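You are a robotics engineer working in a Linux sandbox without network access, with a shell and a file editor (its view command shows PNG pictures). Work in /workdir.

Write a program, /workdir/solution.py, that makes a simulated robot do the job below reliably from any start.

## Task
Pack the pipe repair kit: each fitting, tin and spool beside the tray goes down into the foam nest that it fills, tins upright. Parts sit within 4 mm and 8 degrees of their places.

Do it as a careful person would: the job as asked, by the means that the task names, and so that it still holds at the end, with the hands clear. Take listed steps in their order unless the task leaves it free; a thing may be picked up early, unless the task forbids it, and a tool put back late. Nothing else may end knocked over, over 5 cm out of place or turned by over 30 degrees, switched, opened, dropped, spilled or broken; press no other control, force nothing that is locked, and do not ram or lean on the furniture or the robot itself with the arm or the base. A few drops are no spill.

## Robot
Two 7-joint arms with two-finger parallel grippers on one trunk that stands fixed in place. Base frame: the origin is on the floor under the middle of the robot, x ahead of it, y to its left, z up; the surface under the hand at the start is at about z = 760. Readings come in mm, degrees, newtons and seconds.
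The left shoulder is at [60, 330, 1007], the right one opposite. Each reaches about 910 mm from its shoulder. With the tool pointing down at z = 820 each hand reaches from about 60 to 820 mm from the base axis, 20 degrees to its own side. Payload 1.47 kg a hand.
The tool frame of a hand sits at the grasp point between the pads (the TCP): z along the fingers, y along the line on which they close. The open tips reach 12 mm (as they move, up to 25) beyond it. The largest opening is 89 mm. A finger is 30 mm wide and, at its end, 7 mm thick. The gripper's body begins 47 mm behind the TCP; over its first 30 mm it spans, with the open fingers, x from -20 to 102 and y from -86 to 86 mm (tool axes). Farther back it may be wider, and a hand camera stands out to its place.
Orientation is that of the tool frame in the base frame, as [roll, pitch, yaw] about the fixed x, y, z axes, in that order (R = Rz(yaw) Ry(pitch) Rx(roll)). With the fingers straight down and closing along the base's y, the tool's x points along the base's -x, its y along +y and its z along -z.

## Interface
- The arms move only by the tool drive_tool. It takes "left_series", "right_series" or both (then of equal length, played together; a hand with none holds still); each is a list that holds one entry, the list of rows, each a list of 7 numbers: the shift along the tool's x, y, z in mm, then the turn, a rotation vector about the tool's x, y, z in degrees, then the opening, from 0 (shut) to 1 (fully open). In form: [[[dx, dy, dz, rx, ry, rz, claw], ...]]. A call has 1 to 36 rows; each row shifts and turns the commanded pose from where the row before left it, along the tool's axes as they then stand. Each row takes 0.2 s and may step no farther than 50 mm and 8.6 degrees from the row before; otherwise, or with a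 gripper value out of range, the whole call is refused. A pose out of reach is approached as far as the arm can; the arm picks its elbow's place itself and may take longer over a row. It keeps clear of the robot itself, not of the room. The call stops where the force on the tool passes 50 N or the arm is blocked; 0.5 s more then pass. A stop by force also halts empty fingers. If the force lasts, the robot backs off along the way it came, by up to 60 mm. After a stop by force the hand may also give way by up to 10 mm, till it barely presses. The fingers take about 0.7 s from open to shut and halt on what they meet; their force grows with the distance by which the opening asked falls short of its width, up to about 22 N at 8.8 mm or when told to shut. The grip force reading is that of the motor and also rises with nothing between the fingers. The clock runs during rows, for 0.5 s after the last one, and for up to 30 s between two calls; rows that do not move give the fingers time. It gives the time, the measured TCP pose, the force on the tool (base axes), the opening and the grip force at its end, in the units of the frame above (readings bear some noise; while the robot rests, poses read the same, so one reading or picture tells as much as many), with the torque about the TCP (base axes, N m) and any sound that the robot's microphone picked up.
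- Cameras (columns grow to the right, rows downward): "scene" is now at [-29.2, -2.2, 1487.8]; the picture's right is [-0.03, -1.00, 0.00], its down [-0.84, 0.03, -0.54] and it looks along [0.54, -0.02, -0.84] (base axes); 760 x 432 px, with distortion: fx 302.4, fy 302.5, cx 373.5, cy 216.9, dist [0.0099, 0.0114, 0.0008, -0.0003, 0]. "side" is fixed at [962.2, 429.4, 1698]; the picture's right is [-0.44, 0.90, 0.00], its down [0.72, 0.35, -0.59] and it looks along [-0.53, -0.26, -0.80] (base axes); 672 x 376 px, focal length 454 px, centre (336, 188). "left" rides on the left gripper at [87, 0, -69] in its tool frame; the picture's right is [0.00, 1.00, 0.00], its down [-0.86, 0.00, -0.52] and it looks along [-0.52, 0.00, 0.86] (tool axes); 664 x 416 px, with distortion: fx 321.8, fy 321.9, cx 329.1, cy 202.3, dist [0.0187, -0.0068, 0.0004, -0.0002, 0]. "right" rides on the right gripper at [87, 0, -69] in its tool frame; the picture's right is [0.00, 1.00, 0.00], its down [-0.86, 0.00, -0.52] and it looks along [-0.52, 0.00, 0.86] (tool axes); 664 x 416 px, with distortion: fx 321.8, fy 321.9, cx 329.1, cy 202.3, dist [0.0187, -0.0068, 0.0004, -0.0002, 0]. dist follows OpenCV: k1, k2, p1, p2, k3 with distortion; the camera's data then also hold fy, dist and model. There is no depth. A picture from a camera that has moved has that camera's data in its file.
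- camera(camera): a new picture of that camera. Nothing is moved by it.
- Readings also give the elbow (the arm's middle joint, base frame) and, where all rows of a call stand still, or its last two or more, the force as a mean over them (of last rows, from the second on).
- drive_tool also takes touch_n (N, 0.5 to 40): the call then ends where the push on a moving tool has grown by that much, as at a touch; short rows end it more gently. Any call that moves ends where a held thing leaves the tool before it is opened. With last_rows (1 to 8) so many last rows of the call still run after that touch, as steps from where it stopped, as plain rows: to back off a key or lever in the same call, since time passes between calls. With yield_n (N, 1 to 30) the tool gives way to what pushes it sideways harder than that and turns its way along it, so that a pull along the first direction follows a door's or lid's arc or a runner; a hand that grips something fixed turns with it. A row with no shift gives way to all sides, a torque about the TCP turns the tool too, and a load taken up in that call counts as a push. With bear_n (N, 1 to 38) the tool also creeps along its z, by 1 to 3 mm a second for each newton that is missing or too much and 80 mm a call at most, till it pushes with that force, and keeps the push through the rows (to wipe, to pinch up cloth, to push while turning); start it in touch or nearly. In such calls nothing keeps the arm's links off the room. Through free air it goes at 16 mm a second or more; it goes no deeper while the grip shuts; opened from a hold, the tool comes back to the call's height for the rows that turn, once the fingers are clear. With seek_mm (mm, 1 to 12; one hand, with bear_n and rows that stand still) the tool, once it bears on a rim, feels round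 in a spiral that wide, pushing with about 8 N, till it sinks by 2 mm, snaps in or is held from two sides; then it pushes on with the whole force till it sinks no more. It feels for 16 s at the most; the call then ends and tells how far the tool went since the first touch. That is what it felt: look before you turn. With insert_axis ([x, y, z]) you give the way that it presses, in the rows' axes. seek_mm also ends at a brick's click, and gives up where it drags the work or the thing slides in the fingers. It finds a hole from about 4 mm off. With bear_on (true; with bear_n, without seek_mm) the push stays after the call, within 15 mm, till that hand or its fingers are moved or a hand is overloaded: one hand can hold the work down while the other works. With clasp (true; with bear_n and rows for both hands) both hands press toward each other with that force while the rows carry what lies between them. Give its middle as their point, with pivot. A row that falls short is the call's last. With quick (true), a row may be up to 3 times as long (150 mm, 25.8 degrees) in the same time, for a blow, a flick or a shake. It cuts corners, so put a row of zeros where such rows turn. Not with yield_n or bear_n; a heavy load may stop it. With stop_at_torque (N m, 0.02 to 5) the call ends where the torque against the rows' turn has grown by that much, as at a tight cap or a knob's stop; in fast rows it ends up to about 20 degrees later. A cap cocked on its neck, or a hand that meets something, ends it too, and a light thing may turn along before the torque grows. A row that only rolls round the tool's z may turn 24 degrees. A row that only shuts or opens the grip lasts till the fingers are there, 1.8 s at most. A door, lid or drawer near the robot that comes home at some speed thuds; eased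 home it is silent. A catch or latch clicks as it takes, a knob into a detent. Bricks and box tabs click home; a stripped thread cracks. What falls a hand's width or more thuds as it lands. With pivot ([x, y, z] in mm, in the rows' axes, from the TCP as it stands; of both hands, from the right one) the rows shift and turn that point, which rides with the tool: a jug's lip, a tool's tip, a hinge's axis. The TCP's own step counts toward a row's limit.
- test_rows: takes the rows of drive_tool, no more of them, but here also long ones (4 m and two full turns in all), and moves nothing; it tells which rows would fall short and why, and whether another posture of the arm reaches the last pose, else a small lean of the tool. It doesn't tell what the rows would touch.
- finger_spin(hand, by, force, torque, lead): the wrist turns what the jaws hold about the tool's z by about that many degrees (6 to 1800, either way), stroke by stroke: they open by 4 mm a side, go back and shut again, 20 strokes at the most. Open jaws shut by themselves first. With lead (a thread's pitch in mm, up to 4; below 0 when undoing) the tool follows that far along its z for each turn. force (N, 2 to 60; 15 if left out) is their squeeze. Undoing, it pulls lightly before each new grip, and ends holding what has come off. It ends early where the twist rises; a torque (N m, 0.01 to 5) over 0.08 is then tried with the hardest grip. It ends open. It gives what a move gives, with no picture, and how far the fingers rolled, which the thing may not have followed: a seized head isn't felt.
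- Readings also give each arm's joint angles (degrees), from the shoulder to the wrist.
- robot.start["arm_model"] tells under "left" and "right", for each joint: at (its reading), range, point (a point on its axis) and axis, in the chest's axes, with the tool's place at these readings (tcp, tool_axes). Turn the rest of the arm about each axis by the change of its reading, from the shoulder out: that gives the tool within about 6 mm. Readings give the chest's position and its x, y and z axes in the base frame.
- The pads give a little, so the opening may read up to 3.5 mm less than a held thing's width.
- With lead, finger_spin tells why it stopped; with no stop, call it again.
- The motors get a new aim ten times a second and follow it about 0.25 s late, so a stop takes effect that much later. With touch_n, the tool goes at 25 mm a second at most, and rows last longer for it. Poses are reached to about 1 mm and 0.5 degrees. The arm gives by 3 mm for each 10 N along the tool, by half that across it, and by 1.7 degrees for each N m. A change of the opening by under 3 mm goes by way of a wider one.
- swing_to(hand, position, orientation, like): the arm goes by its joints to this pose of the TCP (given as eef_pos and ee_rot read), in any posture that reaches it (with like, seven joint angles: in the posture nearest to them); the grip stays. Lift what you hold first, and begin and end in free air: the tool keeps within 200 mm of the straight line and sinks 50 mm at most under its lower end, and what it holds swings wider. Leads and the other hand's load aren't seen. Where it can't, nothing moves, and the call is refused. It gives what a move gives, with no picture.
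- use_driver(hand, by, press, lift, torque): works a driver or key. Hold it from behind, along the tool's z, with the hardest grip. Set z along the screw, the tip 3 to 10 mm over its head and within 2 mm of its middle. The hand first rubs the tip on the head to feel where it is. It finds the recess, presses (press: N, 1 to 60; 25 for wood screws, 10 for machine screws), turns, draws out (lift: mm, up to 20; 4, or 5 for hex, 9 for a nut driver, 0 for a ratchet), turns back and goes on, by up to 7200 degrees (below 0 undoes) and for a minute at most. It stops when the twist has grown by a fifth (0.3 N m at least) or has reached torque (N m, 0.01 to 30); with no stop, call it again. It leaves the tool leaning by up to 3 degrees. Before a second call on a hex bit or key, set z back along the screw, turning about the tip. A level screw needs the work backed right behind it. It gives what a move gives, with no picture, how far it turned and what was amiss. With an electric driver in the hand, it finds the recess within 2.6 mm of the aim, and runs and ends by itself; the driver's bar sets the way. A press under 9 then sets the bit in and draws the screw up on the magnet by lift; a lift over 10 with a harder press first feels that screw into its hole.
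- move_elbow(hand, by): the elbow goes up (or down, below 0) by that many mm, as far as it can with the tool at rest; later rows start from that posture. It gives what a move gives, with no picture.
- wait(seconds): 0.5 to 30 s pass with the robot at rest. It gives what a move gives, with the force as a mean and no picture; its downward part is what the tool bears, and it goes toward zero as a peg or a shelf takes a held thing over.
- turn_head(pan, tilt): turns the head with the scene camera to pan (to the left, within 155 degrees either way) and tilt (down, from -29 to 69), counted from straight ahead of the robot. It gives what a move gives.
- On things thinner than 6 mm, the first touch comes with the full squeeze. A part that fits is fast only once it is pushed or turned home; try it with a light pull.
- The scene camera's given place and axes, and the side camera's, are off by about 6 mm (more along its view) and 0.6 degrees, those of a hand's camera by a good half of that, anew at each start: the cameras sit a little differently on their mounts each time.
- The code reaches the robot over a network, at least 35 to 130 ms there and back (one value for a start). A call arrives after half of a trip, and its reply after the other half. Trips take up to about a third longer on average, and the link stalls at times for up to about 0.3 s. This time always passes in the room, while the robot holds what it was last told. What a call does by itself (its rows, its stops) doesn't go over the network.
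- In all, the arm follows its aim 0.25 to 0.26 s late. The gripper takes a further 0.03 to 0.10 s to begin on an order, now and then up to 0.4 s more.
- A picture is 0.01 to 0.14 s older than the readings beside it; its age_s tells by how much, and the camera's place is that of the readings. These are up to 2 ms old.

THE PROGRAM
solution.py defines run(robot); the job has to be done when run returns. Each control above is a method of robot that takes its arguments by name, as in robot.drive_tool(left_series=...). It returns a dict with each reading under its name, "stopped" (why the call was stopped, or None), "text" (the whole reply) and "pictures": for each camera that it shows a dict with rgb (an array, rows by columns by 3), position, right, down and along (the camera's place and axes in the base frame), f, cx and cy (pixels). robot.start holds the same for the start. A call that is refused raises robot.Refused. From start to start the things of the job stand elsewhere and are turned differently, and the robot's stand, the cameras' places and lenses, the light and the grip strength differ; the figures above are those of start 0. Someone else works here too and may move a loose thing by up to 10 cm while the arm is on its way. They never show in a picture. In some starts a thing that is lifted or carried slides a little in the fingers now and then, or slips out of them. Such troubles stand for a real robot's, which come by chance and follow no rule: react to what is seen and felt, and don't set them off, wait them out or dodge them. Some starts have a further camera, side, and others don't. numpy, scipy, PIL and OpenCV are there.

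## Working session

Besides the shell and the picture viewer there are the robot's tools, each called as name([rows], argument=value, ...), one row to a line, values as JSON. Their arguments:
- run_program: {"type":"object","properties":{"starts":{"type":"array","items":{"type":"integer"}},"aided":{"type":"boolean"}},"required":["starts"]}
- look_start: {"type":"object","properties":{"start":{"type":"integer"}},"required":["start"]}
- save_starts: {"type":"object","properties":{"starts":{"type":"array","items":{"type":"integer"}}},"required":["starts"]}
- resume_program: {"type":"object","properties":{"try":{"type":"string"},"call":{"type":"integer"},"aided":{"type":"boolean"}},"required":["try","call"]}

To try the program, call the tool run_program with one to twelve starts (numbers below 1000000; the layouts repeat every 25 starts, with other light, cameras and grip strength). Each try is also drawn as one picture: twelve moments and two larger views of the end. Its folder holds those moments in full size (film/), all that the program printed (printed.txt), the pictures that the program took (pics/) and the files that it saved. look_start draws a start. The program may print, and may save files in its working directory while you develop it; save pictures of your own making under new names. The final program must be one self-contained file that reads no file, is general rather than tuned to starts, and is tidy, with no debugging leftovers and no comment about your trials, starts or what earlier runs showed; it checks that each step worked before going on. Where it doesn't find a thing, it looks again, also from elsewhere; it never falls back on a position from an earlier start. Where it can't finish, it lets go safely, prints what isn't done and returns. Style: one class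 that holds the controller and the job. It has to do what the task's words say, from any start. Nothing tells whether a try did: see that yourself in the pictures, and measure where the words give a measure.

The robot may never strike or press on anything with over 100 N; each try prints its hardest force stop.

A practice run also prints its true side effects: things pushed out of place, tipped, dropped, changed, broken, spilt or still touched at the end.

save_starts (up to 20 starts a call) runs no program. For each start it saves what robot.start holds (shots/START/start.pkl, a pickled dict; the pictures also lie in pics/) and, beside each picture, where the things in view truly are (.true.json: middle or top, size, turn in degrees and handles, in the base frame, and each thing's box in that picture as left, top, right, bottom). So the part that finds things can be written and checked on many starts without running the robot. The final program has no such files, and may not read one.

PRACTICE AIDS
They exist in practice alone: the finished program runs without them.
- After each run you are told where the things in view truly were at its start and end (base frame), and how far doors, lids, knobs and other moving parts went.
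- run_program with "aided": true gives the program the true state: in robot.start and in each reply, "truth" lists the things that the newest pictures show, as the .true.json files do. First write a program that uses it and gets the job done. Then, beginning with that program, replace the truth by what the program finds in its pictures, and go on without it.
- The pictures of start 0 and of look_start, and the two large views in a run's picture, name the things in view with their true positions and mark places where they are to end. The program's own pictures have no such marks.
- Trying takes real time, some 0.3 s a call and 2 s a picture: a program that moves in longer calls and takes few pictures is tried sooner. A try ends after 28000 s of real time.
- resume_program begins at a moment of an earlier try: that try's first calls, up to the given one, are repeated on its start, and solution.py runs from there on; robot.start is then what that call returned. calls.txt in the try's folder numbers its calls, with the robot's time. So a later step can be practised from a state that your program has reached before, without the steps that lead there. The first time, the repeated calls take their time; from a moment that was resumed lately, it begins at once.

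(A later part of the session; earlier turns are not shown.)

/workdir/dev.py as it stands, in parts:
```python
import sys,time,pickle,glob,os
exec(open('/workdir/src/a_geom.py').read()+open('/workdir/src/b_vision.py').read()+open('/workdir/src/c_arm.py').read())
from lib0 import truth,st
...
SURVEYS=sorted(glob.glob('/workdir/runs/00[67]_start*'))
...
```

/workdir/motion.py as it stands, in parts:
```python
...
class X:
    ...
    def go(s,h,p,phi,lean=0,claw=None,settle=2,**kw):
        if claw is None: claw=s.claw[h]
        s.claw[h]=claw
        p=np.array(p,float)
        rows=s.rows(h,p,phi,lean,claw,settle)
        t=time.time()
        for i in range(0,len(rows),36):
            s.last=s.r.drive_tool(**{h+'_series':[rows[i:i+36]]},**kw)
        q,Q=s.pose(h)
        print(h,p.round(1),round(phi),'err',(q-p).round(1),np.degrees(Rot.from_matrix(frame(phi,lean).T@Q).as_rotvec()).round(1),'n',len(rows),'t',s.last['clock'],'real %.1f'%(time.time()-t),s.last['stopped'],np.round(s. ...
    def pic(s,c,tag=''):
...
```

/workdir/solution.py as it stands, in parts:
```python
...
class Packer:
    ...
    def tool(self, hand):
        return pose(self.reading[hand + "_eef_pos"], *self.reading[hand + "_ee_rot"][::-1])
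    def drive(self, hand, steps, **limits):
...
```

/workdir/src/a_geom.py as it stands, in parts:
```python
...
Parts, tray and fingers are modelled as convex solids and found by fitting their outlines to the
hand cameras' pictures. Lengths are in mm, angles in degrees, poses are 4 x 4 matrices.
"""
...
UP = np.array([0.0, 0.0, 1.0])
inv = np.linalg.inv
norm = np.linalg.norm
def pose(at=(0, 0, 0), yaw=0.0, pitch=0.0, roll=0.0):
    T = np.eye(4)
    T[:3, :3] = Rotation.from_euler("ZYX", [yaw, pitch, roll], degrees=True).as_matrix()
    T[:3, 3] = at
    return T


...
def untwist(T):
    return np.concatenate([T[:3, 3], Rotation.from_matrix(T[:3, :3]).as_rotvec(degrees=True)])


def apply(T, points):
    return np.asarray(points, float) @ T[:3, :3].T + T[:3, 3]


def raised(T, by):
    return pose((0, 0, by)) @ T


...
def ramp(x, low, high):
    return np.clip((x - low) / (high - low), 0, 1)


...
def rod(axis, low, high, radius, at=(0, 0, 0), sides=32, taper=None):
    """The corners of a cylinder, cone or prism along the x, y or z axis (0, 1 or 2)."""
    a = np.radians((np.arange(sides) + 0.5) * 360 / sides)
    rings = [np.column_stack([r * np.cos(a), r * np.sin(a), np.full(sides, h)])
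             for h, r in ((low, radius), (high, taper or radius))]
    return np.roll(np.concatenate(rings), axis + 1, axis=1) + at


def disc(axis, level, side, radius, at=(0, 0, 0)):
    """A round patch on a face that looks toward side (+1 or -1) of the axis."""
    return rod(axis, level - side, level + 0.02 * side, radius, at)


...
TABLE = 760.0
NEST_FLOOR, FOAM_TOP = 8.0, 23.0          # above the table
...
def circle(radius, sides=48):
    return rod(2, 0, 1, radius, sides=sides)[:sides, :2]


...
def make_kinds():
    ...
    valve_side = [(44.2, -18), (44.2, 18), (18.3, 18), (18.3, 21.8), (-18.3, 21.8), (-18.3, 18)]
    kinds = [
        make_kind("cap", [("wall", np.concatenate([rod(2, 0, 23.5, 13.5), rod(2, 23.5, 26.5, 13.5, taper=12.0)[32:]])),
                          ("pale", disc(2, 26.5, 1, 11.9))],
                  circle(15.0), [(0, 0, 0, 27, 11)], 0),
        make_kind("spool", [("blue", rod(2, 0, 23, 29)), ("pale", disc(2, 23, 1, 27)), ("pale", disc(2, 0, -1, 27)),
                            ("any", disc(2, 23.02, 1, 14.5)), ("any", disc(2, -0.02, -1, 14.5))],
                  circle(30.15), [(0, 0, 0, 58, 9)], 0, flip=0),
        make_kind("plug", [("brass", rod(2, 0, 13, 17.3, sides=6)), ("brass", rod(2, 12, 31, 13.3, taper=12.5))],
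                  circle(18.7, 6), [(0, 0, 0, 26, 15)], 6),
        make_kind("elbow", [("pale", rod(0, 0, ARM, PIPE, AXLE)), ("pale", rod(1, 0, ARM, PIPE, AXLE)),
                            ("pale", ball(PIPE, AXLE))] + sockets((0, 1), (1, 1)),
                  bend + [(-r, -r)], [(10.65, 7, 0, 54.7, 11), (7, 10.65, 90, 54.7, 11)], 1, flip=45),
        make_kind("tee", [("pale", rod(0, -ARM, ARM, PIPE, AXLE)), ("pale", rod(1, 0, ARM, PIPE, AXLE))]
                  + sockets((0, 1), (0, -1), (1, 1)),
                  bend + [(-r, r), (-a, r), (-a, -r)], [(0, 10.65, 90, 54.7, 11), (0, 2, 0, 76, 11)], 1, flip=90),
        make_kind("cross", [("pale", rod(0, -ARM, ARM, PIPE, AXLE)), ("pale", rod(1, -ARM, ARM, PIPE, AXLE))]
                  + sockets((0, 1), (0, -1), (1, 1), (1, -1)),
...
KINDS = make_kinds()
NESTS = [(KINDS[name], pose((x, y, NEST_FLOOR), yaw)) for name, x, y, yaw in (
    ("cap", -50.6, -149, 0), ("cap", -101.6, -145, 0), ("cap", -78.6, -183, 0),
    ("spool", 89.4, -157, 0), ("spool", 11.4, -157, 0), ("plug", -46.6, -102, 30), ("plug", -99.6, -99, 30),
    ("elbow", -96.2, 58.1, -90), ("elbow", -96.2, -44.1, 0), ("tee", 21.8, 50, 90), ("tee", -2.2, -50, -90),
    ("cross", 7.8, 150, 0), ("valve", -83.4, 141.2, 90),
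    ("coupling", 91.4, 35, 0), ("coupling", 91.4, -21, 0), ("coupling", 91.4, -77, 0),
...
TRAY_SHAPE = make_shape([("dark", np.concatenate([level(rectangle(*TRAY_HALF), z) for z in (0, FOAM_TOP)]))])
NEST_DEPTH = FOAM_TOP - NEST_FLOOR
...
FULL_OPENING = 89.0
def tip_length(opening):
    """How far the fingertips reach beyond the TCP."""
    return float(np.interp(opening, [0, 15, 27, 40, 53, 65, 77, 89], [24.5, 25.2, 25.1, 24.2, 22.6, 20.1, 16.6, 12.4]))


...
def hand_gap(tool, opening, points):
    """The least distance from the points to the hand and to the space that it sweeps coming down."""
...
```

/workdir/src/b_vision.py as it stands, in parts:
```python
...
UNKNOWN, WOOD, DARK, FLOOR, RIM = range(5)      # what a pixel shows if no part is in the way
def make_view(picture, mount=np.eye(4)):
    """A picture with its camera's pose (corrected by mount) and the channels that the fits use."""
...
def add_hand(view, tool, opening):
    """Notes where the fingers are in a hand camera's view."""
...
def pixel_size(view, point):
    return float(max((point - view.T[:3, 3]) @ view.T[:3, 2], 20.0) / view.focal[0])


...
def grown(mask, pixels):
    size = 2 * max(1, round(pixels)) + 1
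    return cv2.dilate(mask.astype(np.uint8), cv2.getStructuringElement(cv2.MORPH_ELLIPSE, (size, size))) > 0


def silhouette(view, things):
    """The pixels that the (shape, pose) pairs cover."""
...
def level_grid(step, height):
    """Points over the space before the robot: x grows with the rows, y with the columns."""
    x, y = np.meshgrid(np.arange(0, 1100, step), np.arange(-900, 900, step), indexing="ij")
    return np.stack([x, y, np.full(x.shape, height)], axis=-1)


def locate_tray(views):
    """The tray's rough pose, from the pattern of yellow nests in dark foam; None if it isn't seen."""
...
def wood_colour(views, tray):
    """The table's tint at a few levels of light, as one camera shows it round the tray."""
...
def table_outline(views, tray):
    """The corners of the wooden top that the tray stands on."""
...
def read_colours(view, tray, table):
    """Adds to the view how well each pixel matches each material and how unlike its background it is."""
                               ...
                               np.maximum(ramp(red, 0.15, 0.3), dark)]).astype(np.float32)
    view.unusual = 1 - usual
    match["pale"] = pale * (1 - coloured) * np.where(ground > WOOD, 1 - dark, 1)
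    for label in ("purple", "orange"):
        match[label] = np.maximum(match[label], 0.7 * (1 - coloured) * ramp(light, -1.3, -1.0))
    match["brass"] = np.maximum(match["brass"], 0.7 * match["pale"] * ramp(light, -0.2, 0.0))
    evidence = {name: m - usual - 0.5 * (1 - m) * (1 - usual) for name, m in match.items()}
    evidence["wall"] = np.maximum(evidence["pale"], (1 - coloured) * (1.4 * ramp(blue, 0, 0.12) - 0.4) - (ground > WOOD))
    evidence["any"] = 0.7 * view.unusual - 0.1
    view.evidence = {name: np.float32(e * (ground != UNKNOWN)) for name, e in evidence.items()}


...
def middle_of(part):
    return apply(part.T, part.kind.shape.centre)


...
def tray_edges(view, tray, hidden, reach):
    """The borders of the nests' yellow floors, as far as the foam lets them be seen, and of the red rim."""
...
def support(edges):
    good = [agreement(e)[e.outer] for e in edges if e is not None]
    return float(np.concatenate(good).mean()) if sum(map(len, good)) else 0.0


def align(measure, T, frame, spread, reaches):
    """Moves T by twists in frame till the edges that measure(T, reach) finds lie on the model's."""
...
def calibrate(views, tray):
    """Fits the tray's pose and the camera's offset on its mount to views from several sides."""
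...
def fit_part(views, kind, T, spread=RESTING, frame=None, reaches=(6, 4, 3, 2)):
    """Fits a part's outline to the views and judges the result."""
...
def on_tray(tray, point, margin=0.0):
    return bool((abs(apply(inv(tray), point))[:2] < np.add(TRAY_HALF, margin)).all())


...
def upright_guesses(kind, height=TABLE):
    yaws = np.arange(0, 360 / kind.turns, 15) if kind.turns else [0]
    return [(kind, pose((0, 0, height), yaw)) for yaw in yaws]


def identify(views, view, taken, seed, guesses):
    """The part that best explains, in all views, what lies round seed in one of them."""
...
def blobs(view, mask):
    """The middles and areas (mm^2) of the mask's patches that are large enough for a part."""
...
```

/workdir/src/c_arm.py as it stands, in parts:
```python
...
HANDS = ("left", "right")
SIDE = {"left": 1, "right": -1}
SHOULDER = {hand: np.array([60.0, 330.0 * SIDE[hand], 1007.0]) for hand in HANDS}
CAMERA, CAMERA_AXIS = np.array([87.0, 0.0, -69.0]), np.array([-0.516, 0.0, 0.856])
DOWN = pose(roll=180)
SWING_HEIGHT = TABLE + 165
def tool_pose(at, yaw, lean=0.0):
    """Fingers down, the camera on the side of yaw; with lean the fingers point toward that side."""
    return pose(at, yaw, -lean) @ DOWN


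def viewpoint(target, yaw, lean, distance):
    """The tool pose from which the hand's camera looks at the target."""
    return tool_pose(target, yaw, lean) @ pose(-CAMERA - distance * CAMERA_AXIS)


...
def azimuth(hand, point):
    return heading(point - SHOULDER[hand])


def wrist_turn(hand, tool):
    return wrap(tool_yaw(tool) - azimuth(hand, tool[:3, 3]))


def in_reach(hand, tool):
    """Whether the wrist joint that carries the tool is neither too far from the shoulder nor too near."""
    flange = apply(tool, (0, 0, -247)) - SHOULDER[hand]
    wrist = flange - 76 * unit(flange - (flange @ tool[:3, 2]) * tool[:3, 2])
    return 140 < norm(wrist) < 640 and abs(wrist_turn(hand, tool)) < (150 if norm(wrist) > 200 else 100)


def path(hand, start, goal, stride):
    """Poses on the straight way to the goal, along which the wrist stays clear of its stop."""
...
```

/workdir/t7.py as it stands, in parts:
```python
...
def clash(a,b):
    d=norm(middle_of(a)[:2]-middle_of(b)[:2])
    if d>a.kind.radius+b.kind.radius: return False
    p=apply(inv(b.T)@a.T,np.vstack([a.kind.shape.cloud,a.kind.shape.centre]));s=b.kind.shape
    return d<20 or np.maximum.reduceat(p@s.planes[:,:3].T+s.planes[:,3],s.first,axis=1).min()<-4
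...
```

View /workdir/v/a.png

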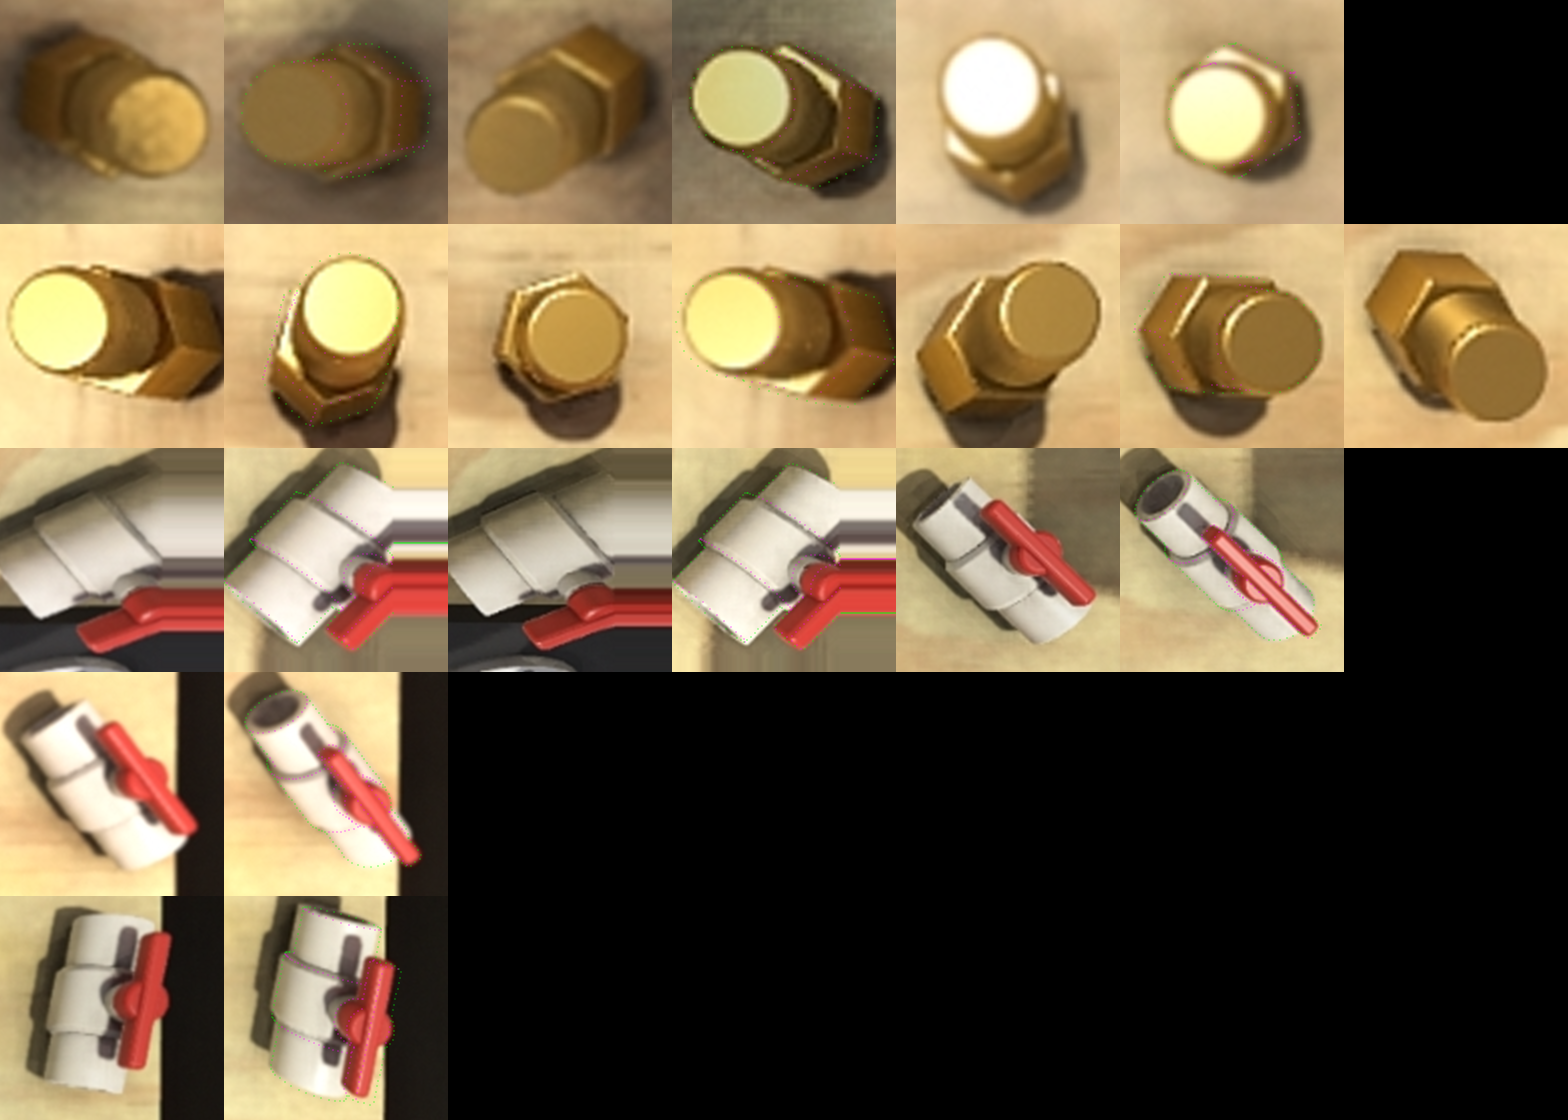

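```bash
cd /workdir; python - <<'E'
s=open('src/a_geom.py').read()
s=s.replace('''("brass", rod(2, 12, 31, 13.3, taper=12.5))],
                  circle(18.7, 6), [(0, 0, 0, 26, 15)], 6),''','''("brass", rod(2, 12, 31, 13.3, taper=12.5)),
                           ("glare", disc(2, 31, 1, 12.3))],
                  circle(18.7, 6), [(0, 0, 0, 26, 15), (0, 0, 30, 26, 15)], 6),''')
open('src/a_geom.py','w').write(s)
s=open('src/b_vision.py').read()
s=s.replace('''    evidence["any"] =''','''    evidence["glare"] = np.maximum(evidence["brass"], 0.6 * ramp(light, -0.1, 0.1) - 0.2)
    evidence["any"] =''')
s+='''def clash(a, b):
    """Whether two parts would fill the same space."""
    distance = norm(middle_of(a) - middle_of(b))
    if distance > a.kind.radius + b.kind.radius:
        return False
    points, shape = apply(inv(b.T) @ a.T, a.kind.shape.cloud), b.kind.shape
    outside = np.maximum.reduceat(points @ shape.planes[:, :3].T + shape.planes[:, 3], shape.first, axis=1)
    return distance < 20 or outside.min() < -4


def covered(view, parts):
    return grown(silhouette(view, [(part.kind.shape, part.T) for part in parts]), 3)


def wanted(parts):
    """The kinds of which there are more nests than parts."""
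    return [kind for kind in KINDS.values()
            if sum(part.kind is kind for part in parts) < sum(nest[0] is kind for nest in NESTS)]


def find_parts(views, parts, within):
    """Adds to the parts those that the views show in the places for which within(point) holds."""
    def clearest(blob):
        free = cv2.distanceTransform(np.pad(~blob.view.finger_mask, 1).astype(np.uint8), cv2.DIST_L2, 3)
        room = free[round(blob.middle[1]) + 1, round(blob.middle[0]) + 1] * pixel_size(blob.view, blob.place)
        return (norm(blob.place[:2] - blob.view.T[:2, 3]) - min(blob.area, 600)) / 20 - min(room, 50)

    guesses = [guess for kind in KINDS.values() for guess in upright_guesses(kind)]
    doubtful, count = [], -1
    while count < len(parts) and wanted(parts):
        count = len(parts)
        found = [blob for view in views
                 for blob in blobs(view, (view.unusual > 0.5) & (view.ground == WOOD) & ~covered(view, parts))]
        for blob in sorted((blob for blob in found if within(blob.place)), key=clearest):
            taken = covered(blob.view, parts)
            tried = sum(norm(middle_of(fit) - blob.place) < 35 for fit in doubtful)
            if taken[round(blob.middle[1]), round(blob.middle[0])] or tried >= 3:
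                continue
            fit = identify(views, blob.view, taken, blob.middle, guesses)
            if fit and not any(clash(fit, part) for part in parts):
                sure = fit.quality > 0.65 and fit.shown > 0.8 and fit.kind in wanted(parts)
                (parts if sure else doubtful).append(fit)
    for fit in sorted(doubtful, key=lambda fit: -fit.score):
        if fit.quality > 0.45 and fit.kind in wanted(parts) and not any(clash(fit, part) for part in parts):
            parts.append(fit)


'''
open('src/b_vision.py','w').write(s)
E
cat > src/d_job.py <<'E'
# ------------------------------------------------------------------ the job


class Trouble(Exception):
    """A step did not work; the hand has to let go and look again."""


class Packer:
    def __init__(self, robot):
        self.robot, self.reading = robot, robot.start
        self.claw = {hand: 1.0 for hand in HANDS}
        self.mount, self.wood = {}, {}
        self.tray = self.table = None
        self.parts = []
        self.parked = set()

    # ---- moving

    def tool(self, hand):
        return pose(self.reading[hand + "_eef_pos"], *self.reading[hand + "_ee_rot"][::-1])

    def opening(self, hand):
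        return self.reading[hand + "_width"]

    def drive(self, hand, steps, **limits):
        """Plays the steps; gives the reason if they were cut short."""
        rows = [[*map(float, step), self.claw[hand]] for step in steps]
        for first in range(0, len(rows), 36):
            self.reading = self.robot.drive_tool(**{hand + "_series": [rows[first:first + 36]]}, **limits)
            if self.reading["stopped"]:
                return self.reading["stopped"]
        return None

    def move(self, hand, *goals):
        """Goes through the poses in free air."""
        poses = (self.tool(hand), *goals)
        steps = [step for start, goal in zip(poses, poses[1:]) for step in path(hand, start, goal, 45) + [np.zeros(6)]]
        stopped = self.drive(hand, steps)
        if stopped:
            raise Trouble(stopped)

    def feel(self, hand, goal, stride=5.0, force=4.0):
        """Goes slowly toward the pose; tells whether something was touched on the way."""
        return bool(self.drive(hand, path(hand, self.tool(hand), goal, stride), touch_n=force))

    def trim(self, hand, goal, tolerance):
        """Corrects the hand's place till it is that near to the goal, seen from above."""
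        for _ in range(3):
            error = untwist(inv(goal) @ self.tool(hand))
            if norm((goal - self.tool(hand))[:2, 3]) < tolerance and norm(error[3:]) < tolerance:
                return
            self.move(hand, goal)

    def grip(self, hand, opening):
        self.claw[hand] = min(opening / FULL_OPENING, 1.0)
        self.drive(hand, [np.zeros(6)])

    def rise(self, hand):
        below = SWING_HEIGHT - self.tool(hand)[2, 3]
        if below > 8:
            self.move(hand, raised(self.tool(hand), below))

    def swing(self, hand, goal):
        """Takes the empty hand to a pose high over the table, with the elbow up."""
        self.rise(hand)
        side = SIDE[hand]
        like = [-side * azimuth(hand, goal[:3, 3]), 0, 0, 115, 0, 65, side * wrist_turn(hand, goal)]
        angles = Rotation.from_matrix(goal[:3, :3]).as_euler("xyz", degrees=True)
        try:
            self.reading = self.robot.swing_to(hand=hand, position=goal[:3, 3].tolist(),
                                               orientation=angles.tolist(), like=like)
        except self.robot.Refused:
            self.move(hand, goal)

    def park(self, hand):
        if hand not in self.parked:
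            self.swing(hand, tool_pose((300, 520 * SIDE[hand], 1000), 100 * SIDE[hand]))
            self.parked.add(hand)

    def use(self, hand):
        """Clears the table for this hand."""
        self.park(OTHER[hand])
        self.parked.discard(hand)

    # ---- seeing

    def picture(self, hand):
        view = make_view(self.robot.camera(camera=hand)["pictures"][hand], self.mount.get(hand, np.eye(4)))
        return add_hand(view, self.tool(hand), self.opening(hand))

    def read(self, hand, view):
        view.wood, view.parts = self.wood[hand], self.parts
        read_colours(view, self.tray, self.table)
        return view

    def look(self, hand):
        return self.read(hand, self.picture(hand))

    def find_tray(self):
        self.tray = locate_tray([make_view(picture) for picture in self.robot.start["pictures"].values()])
        for pan in (0, 35, -35):
            if self.tray is None:
                for hand in HANDS:
                    self.park(hand)
                self.reading = self.robot.turn_head(pan=pan, tilt=55)
                self.tray = locate_tray([make_view(self.robot.camera(camera="scene")["pictures"]["scene"])])
        return self.tray is not None

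    def tour(self, hand):
        """Pictures of the tray from several sides and of this hand's half of the table."""
        side, middle = SIDE[hand], self.tray[:3, 3]
        stops = [(middle, -90 * side, 30, 340), (middle, 0, 0, 260), (middle, 0, 30, 350)]
        stops += [((middle[0], side * y, TABLE), 90 * side, 30, 350)
                  for y in np.linspace(180, np.clip(side * middle[1] + 450, 400, 520), 3)]
        self.use(hand)
        self.grip(hand, 0)
        views = []
        for stop in stops:
            self.swing(hand, viewpoint(*stop))
            views.append(self.picture(hand))
        return views

    def survey(self):
        tours = {}
        for hand in HANDS:
            tours[hand] = views = self.tour(hand)
            rough = locate_tray(views)
            self.tray, self.mount[hand], _ = calibrate(views, self.tray if rough is None else rough)
            self.wood[hand] = wood_colour(views, self.tray)
            for view in views:
                view.wood = self.wood[hand]
        self.table = table_outline(sum(tours.values(), []), self.tray)
        self.update([self.read(hand, view) for hand in HANDS for view in tours[hand]])

    def update(self, views):
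        """Brings the list of parts in line with the views."""
        for part in list(self.parts):
            if part.nest is None:
                fit = fit_part(views, part.kind, part.T)
                if fit.shown > 0.8 and fit.quality < 0.45:
                    self.parts.remove(part)
                elif fit.shown > 0.8:
                    part.T = fit.T
        find_parts(views, self.parts, self.workable)

    def workable(self, point):
        return any(norm(point[:2] - shoulder[:2]) < 735 for shoulder in SHOULDER.values())

    def search(self, hand, point):
        """Looks round a place from several sides."""
        self.use(hand)
        self.rise(hand)
        self.grip(hand, 0)
        views = []
        for turn, lean in ((0, 20), (70, 10), (-70, 10)):
            goal = viewpoint((*point[:2], TABLE), azimuth(hand, point) + turn, lean, 300)
            if in_reach(hand, goal):
                self.swing(hand, goal)
                views.append(self.look(hand))
        self.update(views)

    # ---- planning

    def obstacles(self, point, but):
        near = [apply(part.T, part.kind.shape.cloud) for part in self.parts
                if part is not but and norm(middle_of(part) - point) < 190]
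        return np.concatenate(near + [[point - 1000 * UP]])

    def stances(self, hand, part, places, hold, opening, room):
        """For a part that lies in any of the places: (cost, place, tool pose) of the hold where it is clear."""
        found = []
        obstacles = self.obstacles(places[0][:3, 3], part)
        if not on_tray(self.tray, places[0][:3, 3]):
            obstacles = np.concatenate([obstacles, apply(self.tray, TRAY_SHAPE.cloud)])
        for place in places:
            tool = place @ hold.tool
            if in_reach(hand, tool) and in_reach(hand, raised(tool, 60)):
                gap = hand_gap(tool, opening, obstacles)
                if gap > room:
                    found.append((1.5 * max(room + 7 - gap, 0) + abs(wrist_turn(hand, tool)) / 200, place, tool))
        return found

    def plan(self, hand, part, targets):
        """The cheapest way for the hand to take the part to one of the targets, (nest, pose) pairs."""
        best, now = None, wrist_turn(hand, self.tool(hand))
        for hold in holds(part.kind):
            picks = self.stances(hand, part, [part.T @ twin for twin in twins(part.kind)], hold, hold.approach, 2)
            for nest, target in targets if picks else []:
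                puts = self.stances(hand, part, [target @ twin for twin in twins(part.kind)], hold, hold.release, 0.5)
                for (pick_cost, source, pick), (put_cost, place, put) in product(picks, puts):
                    turn = wrist_turn(hand, pick)
                    cost = (hold.cost + pick_cost + put_cost + abs(turn - now) / 60
                            + abs(wrist_turn(hand, put) - turn) / 40 + norm(put[:2, 3] - pick[:2, 3]) / 200)
                    if best is None or cost < best.cost:
                        best = Record(cost=cost, hand=hand, part=part, hold=hold, source=source, place=place, nest=nest)
        return best

    def free_nests(self, kind):
        used = [part.nest for part in self.parts]
        return [(k, self.tray @ T) for k, (fits, T) in enumerate(NESTS) if fits is kind and k not in used]

    def free_spots(self, part):
        """Clear places on the table, nearest to the part first, that both hands reach."""
        spots = []
        for spot in level_grid(25.0, TABLE).reshape(-1, 3):
            if (all(250 < norm((spot - shoulder)[:2]) < 670 for shoulder in SHOULDER.values())
                    and cv2.pointPolygonTest(np.float32(self.table), spot[:2], True) > part.kind.radius + 10
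                    and not on_tray(self.tray, spot, part.kind.radius + 5)
                    and all(norm((middle_of(other) - spot)[:2]) > part.kind.radius + other.kind.radius + 15
                            for other in self.parts if other is not part)):
                spots.append(spot)
        spots.sort(key=lambda spot: norm(spot - middle_of(part)))
        return [(None, pose(spot)) for spot in spots[:4]]

    def next_plan(self):
        """Low parts go in before tall ones, and the hand at work goes on while it can."""
        hands = sorted(HANDS, key=lambda hand: hand in self.parked)
        loose = [part for part in self.parts if part.nest is None]
        for tall in (False, True):
            group = [part for part in loose if (part.kind.height > 40) == tall]
            for hand in hands:
                plans = [self.plan(hand, part, self.free_nests(part.kind)) for part in group]
                if any(plans):
                    return min(filter(None, plans), key=lambda plan: plan.cost + plan.part.kind.height / 4)
        plans = [self.plan(hand, part, self.free_spots(part)) for part in loose for hand in hands]
        return min(filter(None, plans), key=lambda plan: plan.cost, default=None)

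    # ---- handling

    def pick(self, plan):
        """Grips the part; gives its pose in the tool frame."""
        hand, part, hold = plan.hand, plan.part, plan.hold
        kind, T = part.kind, plan.source
        self.use(hand)
        self.swing(hand, raised(T @ hold.tool, SWING_HEIGHT - (T @ hold.tool)[2, 3]))
        self.claw[hand] = hold.approach / FULL_OPENING
        above = apply(T, kind.shape.corners)[:, 2].max() + 15 - apply(T @ hold.tool, (0, 0, tip_length(hold.approach)))[2]
        self.move(hand, raised(T @ hold.tool, above))
        fit = fit_part([self.look(hand)], kind, T, reaches=(10, 6, 4, 3, 2))
        note("look", fit, T)
        if fit.quality < 0.45:
            raise Trouble(f"the {kind.name} is not where it was seen")
        part.T = T = fit.T
        self.trim(hand, raised(T @ hold.tool, above), 2.0)
        if self.feel(hand, T @ hold.tool):
            raise Trouble(f"the fingers met something beside the {kind.name}")
        self.grip(hand, 0)
        if not self.holding(hand, hold):
            raise Trouble(f"the fingers did not close on the {kind.name}")
        fit = fit_part([self.look(hand)], kind, self.tool(hand) @ inv(hold.tool), reaches=(12, 8, 5, 3, 2))
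        note("grip", fit, self.tool(hand) @ inv(hold.tool), self.opening(hand))
        part.T = fit.T
        return inv(self.tool(hand)) @ fit.T

    def holding(self, hand, hold):
        return -5 < self.opening(hand) - hold.width < 2.5

    def carry(self, plan, held):
        """Takes the part to a place just over everything on its way."""
        hand, part = plan.hand, plan.part
        start, goal = self.tool(hand), plan.place @ inv(held)
        way, top = goal[:2, 3] - start[:2, 3], TABLE + FOAM_TOP
        for other in self.parts:
            offset = middle_of(other)[:2] - start[:2, 3]
            aside = norm(offset - way * np.clip(offset @ way / (way @ way + 1), 0, 1))
            if other is not part and aside < other.kind.radius + max(part.kind.radius, plan.hold.width / 2 + 20) + 15:
                top = max(top, apply(other.T, other.kind.shape.corners)[:, 2].max())
        lifts = [top + 14 - apply(tool @ held, part.kind.shape.corners)[:, 2].min() for tool in (start, goal)]
        self.move(hand, raised(start, lifts[0]), raised(goal, lifts[1]))
        self.trim(hand, raised(goal, lifts[1]), 2.5)

    def sight(self, plan, held):
        """From one picture: the part's pose in the tool frame and where it has to go."""
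        hand, part = plan.hand, plan.part
        view, tool = self.look(hand), self.tool(hand)
        part.T = tool @ held
        hidden = view.finger_mask | grown(covered(view, self.parts), 8)
        tray = align(lambda T, reach: [tray_edges(view, T, hidden, reach)], self.tray, self.tray,
                     (3, 3, 0.3, 0.05, 0.05, 0.5), (8, 5, 3, 2))
        frame = tool @ pose((0, 0, 15))
        fit = fit_part([view], part.kind, part.T, (1.5, 0.5, 0.5, 0.3, 0.5, 1), frame, (8, 5, 3, 2))
        loose = fit_part([view], part.kind, part.T, (2, 0.5, 8, 0.5, 10, 1), frame, (16, 10, 6, 4, 3, 2))
        note("held", fit, part.T, untwist(inv(self.tray) @ tray)[[0, 1, 5]], support([tray_edges(view, tray, hidden, 3)]), frame=frame)
        note("loose", loose, part.T, frame=frame)
        if loose.quality > fit.quality + 0.08:
            fit = loose
        return inv(tool) @ fit.T, plan.place if plan.nest is None else tray @ inv(self.tray) @ plan.place

    def put(self, plan, held):
        """Lowers the part into its nest or onto the table."""
        hand = plan.hand
        depth = 0 if plan.nest is None else NEST_DEPTH
        self.feel(hand, raised(plan.place @ inv(held), depth + 6))
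        for attempt in range(4):
            if not self.holding(hand, plan.hold):
                raise Trouble(f"the {plan.part.kind.name} has slipped out")
            held, place = self.sight(plan, held)
            goal = place @ inv(held)
            self.trim(hand, raised(goal, depth + 4), 0.5)
            before = (self.tool(hand) - goal)[:3, 3]
            self.feel(hand, raised(goal, -2), stride=3.0)
            left = (self.tool(hand) - goal)[2, 3]
            note("down", before, (self.tool(hand) - goal)[:3, 3], self.reading[hand + "_ft_force"])
            if left > 9 and attempt:
                self.drive(hand, [np.zeros(6)] * 3, bear_n=8, seek_mm=3)
                left = (self.tool(hand) - goal)[2, 3]
                note("seek", (self.tool(hand) - goal)[:3, 3], self.reading["text"][:300])
            if left < 9:
                self.grip(hand, plan.hold.release)
                plan.part.T, plan.part.nest = place, plan.nest
                return
            self.move(hand, raised(self.tool(hand), 6))
        raise Trouble(f"the {plan.part.kind.name} does not go down")

    def verify(self, plan):
        hand, part = plan.hand, plan.part
        self.rise(hand)
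        view = self.look(hand)
        fit = fit_part([view], part.kind, part.T, (1, 1, 0.5, 1, 1, 2))
        note("seated", fit, part.T)

    def run(self):
        if not self.find_tray():
            return
        self.survey()
        for _ in range(30):
            plan = self.next_plan()
            if plan is None:
                break
            note("PLAN", plan.hand, plan.part.kind.name, plan.nest, middle_of(plan.part), self.reading["clock"])
            try:
                held = self.pick(plan)
                self.carry(plan, held)
                self.put(plan, held)
                self.verify(plan)
            except Trouble as trouble:
                print(trouble)
                where = self.tool(plan.hand)[:3, 3]
                self.grip(plan.hand, plan.hold.approach)
                self.search(plan.hand, where)
        for hand in HANDS:
            self.update(self.read(hand, view) for view in []) if False else None
            self.tour(hand)
            self.park(hand)


def run(robot):
    Packer(robot).run()
E
python - <<'E'
s=open('/workdir/src/d_job.py').read()
s=s.replace("            self.update(self.read(hand, view) for view in []) if False else None\n","")
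open('/workdir/src/d_job.py','w').write(s)
s=open('/workdir/src/c_arm.py').read()
s=s.replace('SIDE = {"left": 1, "right": -1}\n','SIDE = {"left": 1, "right": -1}\nOTHER = {"left": "right", "right": "left"}\n')
s+='''def twins(kind):
    """The turns about z that leave the part looking the same."""
    return [pose(yaw=yaw) for yaw in np.arange(0, 360, 360 / (kind.turns or 24))]


def holds(kind):
    """The ways to hold a part: the tool's pose in the part's frame, and the openings before, during and after."""
    return [Record(tool=tool_pose((x, y, tip + tip_length(width)), closing + turn), width=width,
                   cost=2.0 * (width > kind.grips[0][3]),
                   approach=min(width + 16, FULL_OPENING), release=width + 7)
            for x, y, closing, width, tip in kind.grips for turn in ((90, -90) if kind.turns % 2 else (90,))]


'''
open('/workdir/src/c_arm.py','w').write(s)
E
cat > src/z_dev.py <<'E'


# ---- development recorder
import pickle, time, traceback
LOG = []; NOTES = []
def note(tag, *items, frame=None):
    out = []
    items = list(items)
    if items and hasattr(items[0], 'quality') and len(items) > 1 and np.shape(items[1]) == (4, 4):
        fit, T = items[:2]
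        F = pose(apply(T, fit.kind.shape.centre)) if frame is None else frame
        items[:2] = ['q%.2f s%.2f' % (fit.quality, fit.shown), untwist(inv(F) @ fit.T @ inv(T) @ F)]
        LOG.append(('fit', tag, fit.kind.name, fit.T, T))
    for x in items:
        out.append('[' + ' '.join('%.1f' % v for v in x) + ']' if isinstance(x, (np.ndarray, list)) else '%.2f' % x if isinstance(x, float) else str(x))
    NOTES.append('%3d %s ' % (CALLS[0], tag) + ' '.join(out))
    open('notes.txt', 'a').write(NOTES[-1] + '\n')
CALLS = [0]
class Spy:
    def __init__(s, robot): s._r = robot; s.start = robot.start; s.Refused = robot.Refused; s.last = robot.start
    def __getattr__(s, name):
        def call(**kw):
            CALLS[0] += 1
            try: r = getattr(s._r, name)(**kw)
            except s.Refused as e:
                note('REFUSED', name, str(e)[:200]); raise
            if name == 'camera':
                c = kw['camera']; p = dict(r['pictures'][c]); p['rgb'] = cv2.imencode('.png', p['rgb'])[1]
                k = s.packer
                LOG.append(('pic', CALLS[0], c, p, {a: b for a, b in k.reading.items() if a not in ('pictures', 'arm_model')}, r.get('truth'),
                            dict(tray=k.tray, table=k.table, mount=dict(k.mount), wood=dict(k.wood), parts=[(q.kind.name, q.T, q.nest) for q in k.parts])))
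            else:
                LOG.append(('call', CALLS[0], name, kw, {a: b for a, b in r.items() if a != 'pictures'}))
                if r['stopped'] and 'as much as was asked' not in r['stopped']: note('STOP', r['stopped'][:150])
            return r
        return call
_print = print
def print(*a):
    note('SAY', *a); _print(*a)
def run(robot):
    spy = Spy(robot); spy.packer = k = Packer(spy)
    try: k.run()
    except Exception: _print(traceback.format_exc()[-1500:])
    pickle.dump(LOG, open('log.pkl', 'wb'))
E
cat > build.sh <<'E'
#!/bin/bash
cd /workdir; cat src/a_geom.py src/b_vision.py src/c_arm.py src/d_job.py src/z_dev.py > solution.py; python -c "import solution"
E
chmod +x build.sh; ./build.sh
cat > t9.py <<'E'
from t7 import *
exec(open('src/d_job.py').read())
for r in SURVEYS[:4]:
    s,tray,V=survey(r)
    k=Packer(Record(start=st(s)));k.tray=tray;k.table=np.array([(216,-700),(820,-700),(820,520),(216,520.)])
    k.parts=[Record(kind=KINDS[n],T=T,nest=None) for n,T in pickle.load(open(r+'/parts.pkl','rb')) if T[0,3]<700]
    k.parked={'left'};t=time.time();o=[]
    for i in range(22):
        p=k.next_plan()
        if p is None: break
        k.parked={OTHER[p.hand]};p.part.T=p.place;p.part.nest=p.nest
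        o.append('%s %s %s %.0f'%(p.hand[0],p.part.kind.name[:6],p.nest,p.cost))
    print(s,'; '.join(o),time.time()-t)
E
python t9.py
```

```text
1 r cap 1 2; r spool 4 3; r cap 2 3; r cap 0 4; r tee 9 5; r cross 11 5; r tee 10 6; l spool 3 5; l plug 5 5; l elbow 8 4; l plug 6 5; l elbow 7 7; l coupli 13 4; l primer 16 4; l valve 12 5; r coupli 15 3; r coupli 14 4; r cement None 3; l cement 17 4 3.891049385070801
2 r spool 4 3; r cap 1 3; r cap 0 3; r plug 6 4; r elbow 7 4; r tee 10 4; r cross 11 4; r tee 9 9; l plug 5 4; l elbow 8 3; l cap 2 7; l coupli 13 3; l primer 16 3; l valve 12 5; r coupli 15 3; r coupli 14 4; r cement 17 5; l spool None 2; r spool 3 5; r coupli None 3; l coupli None 2; l coupli None 2 5.746773958206177
4 r cap 1 2; r spool 4 3; r cap 0 2; r plug 5 3; r elbow 7 3; r tee 10 7; l spool 3 5; l cross 11 5; l elbow 8 5; l tee 9 5; l cap 2 7; l coupli 14 2; l coupli 13 3; l primer 16 3; l valve 12 5; r coupli 15 4; r cement None 2; l cement 17 4; l cap None 4; r cap None 1; r cap None 1; r cap None 1 7.696171998977661
10 r cap 1 2; r cap 0 3; r spool 4 4; r cap 2 6; r elbow 8 5; r cross 11 5; r tee 10 7; l spool 3 4; l plug 5 4; l plug 6 6; l elbow 7 6; l tee 9 7; l coupli 13 2; l coupli 15 3; l primer 16 3; l valve 12 8; r coupli 14 3; r cement None 3; l cement 17 4 3.9732513427734375
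```

run_program(starts=[0], aided=true)

```text
start 0: the program ran to its end; ended at 630 s after 425 calls; force stops 0; side effects: none; picture: runs/008_start0/film.png
truly, at the start (base frame, mm): cement tin middle [563.0, -367.0, 796.0], turned 40.0 degrees; primer tin middle [666.0, 359.0, 792.0], turned -134.0 degrees; slip coupling middle [579.0, 471.0, 787.0], turned 3.0 degrees; slip coupling middle [453.0, -266.0, 787.0], turned 129.0 degrees; slip coupling middle [656.0, -42.0, 787.0], turned -96.0 degrees; thread tape spool middle [488.0, 485.0, 771.0], turned 110.0 degrees; thread tape spool middle [339.0, -420.0, 771.0], turned -59.0 degrees; slip cross middle [629.0, -240.0, 777.0], turned 16.0 degrees; slip tee middle [476.0, 374.0, 777.0], turned 88.0 degrees; slip tee middle [314.0, -195.0, 777.0], turned 87.0 degrees; red-handled valve middle [269.0, -100.0, 790.0], turned 174.0 degrees; slip elbow middle [661.0, 141.0, 777.0], turned -128.0 degrees; slip elbow middle [286.0, 298.0, 777.0], turned -49.0 degrees; brass hex plug middle [300.0, 10.0, 775.0], turned -26.0 degrees; brass hex plug middle [337.0, 411.0, 775.0], turned -165.0 degrees; pipe end cap middle [579.0, 342.0, 773.0], turned 170.0 degrees
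truly, at the end (base frame, mm): cement tin middle [561.0, 230.0, 804.0], turned 111.0 degrees; primer tin middle [560.0, 163.0, 800.0], turned -166.0 degrees; slip coupling middle [560.0, 104.0, 795.0], turned -4.0 degrees; slip coupling middle [561.0, 49.0, 795.0], turned 178.0 degrees; slip coupling middle [560.0, -9.0, 795.0], turned -110.0 degrees; thread tape spool middle [559.0, -87.0, 779.0], turned 75.0 degrees; thread tape spool middle [481.0, -87.0, 779.0], turned -6.0 degrees; slip cross middle [476.0, 220.0, 785.0], turned 90.0 degrees; slip tee middle [477.0, 19.0, 785.0], turned -90.0 degrees; slip tee middle [479.0, 118.0, 785.0], turned 90.0 degrees; red-handled valve middle [386.0, 209.0, 798.0], turned -90.0 degrees; slip elbow middle [382.0, 36.0, 785.0], turned 1.0 degrees; slip elbow middle [384.0, 115.0, 785.0], turned -90.0 degrees; brass hex plug middle [422.0, -33.0, 783.0], turned -29.0 degrees; brass hex plug middle [370.0, -31.0, 783.0], turned 144.0 degrees; pipe end cap middle [391.0, -113.0, 781.0], turned 109.0 degrees
```

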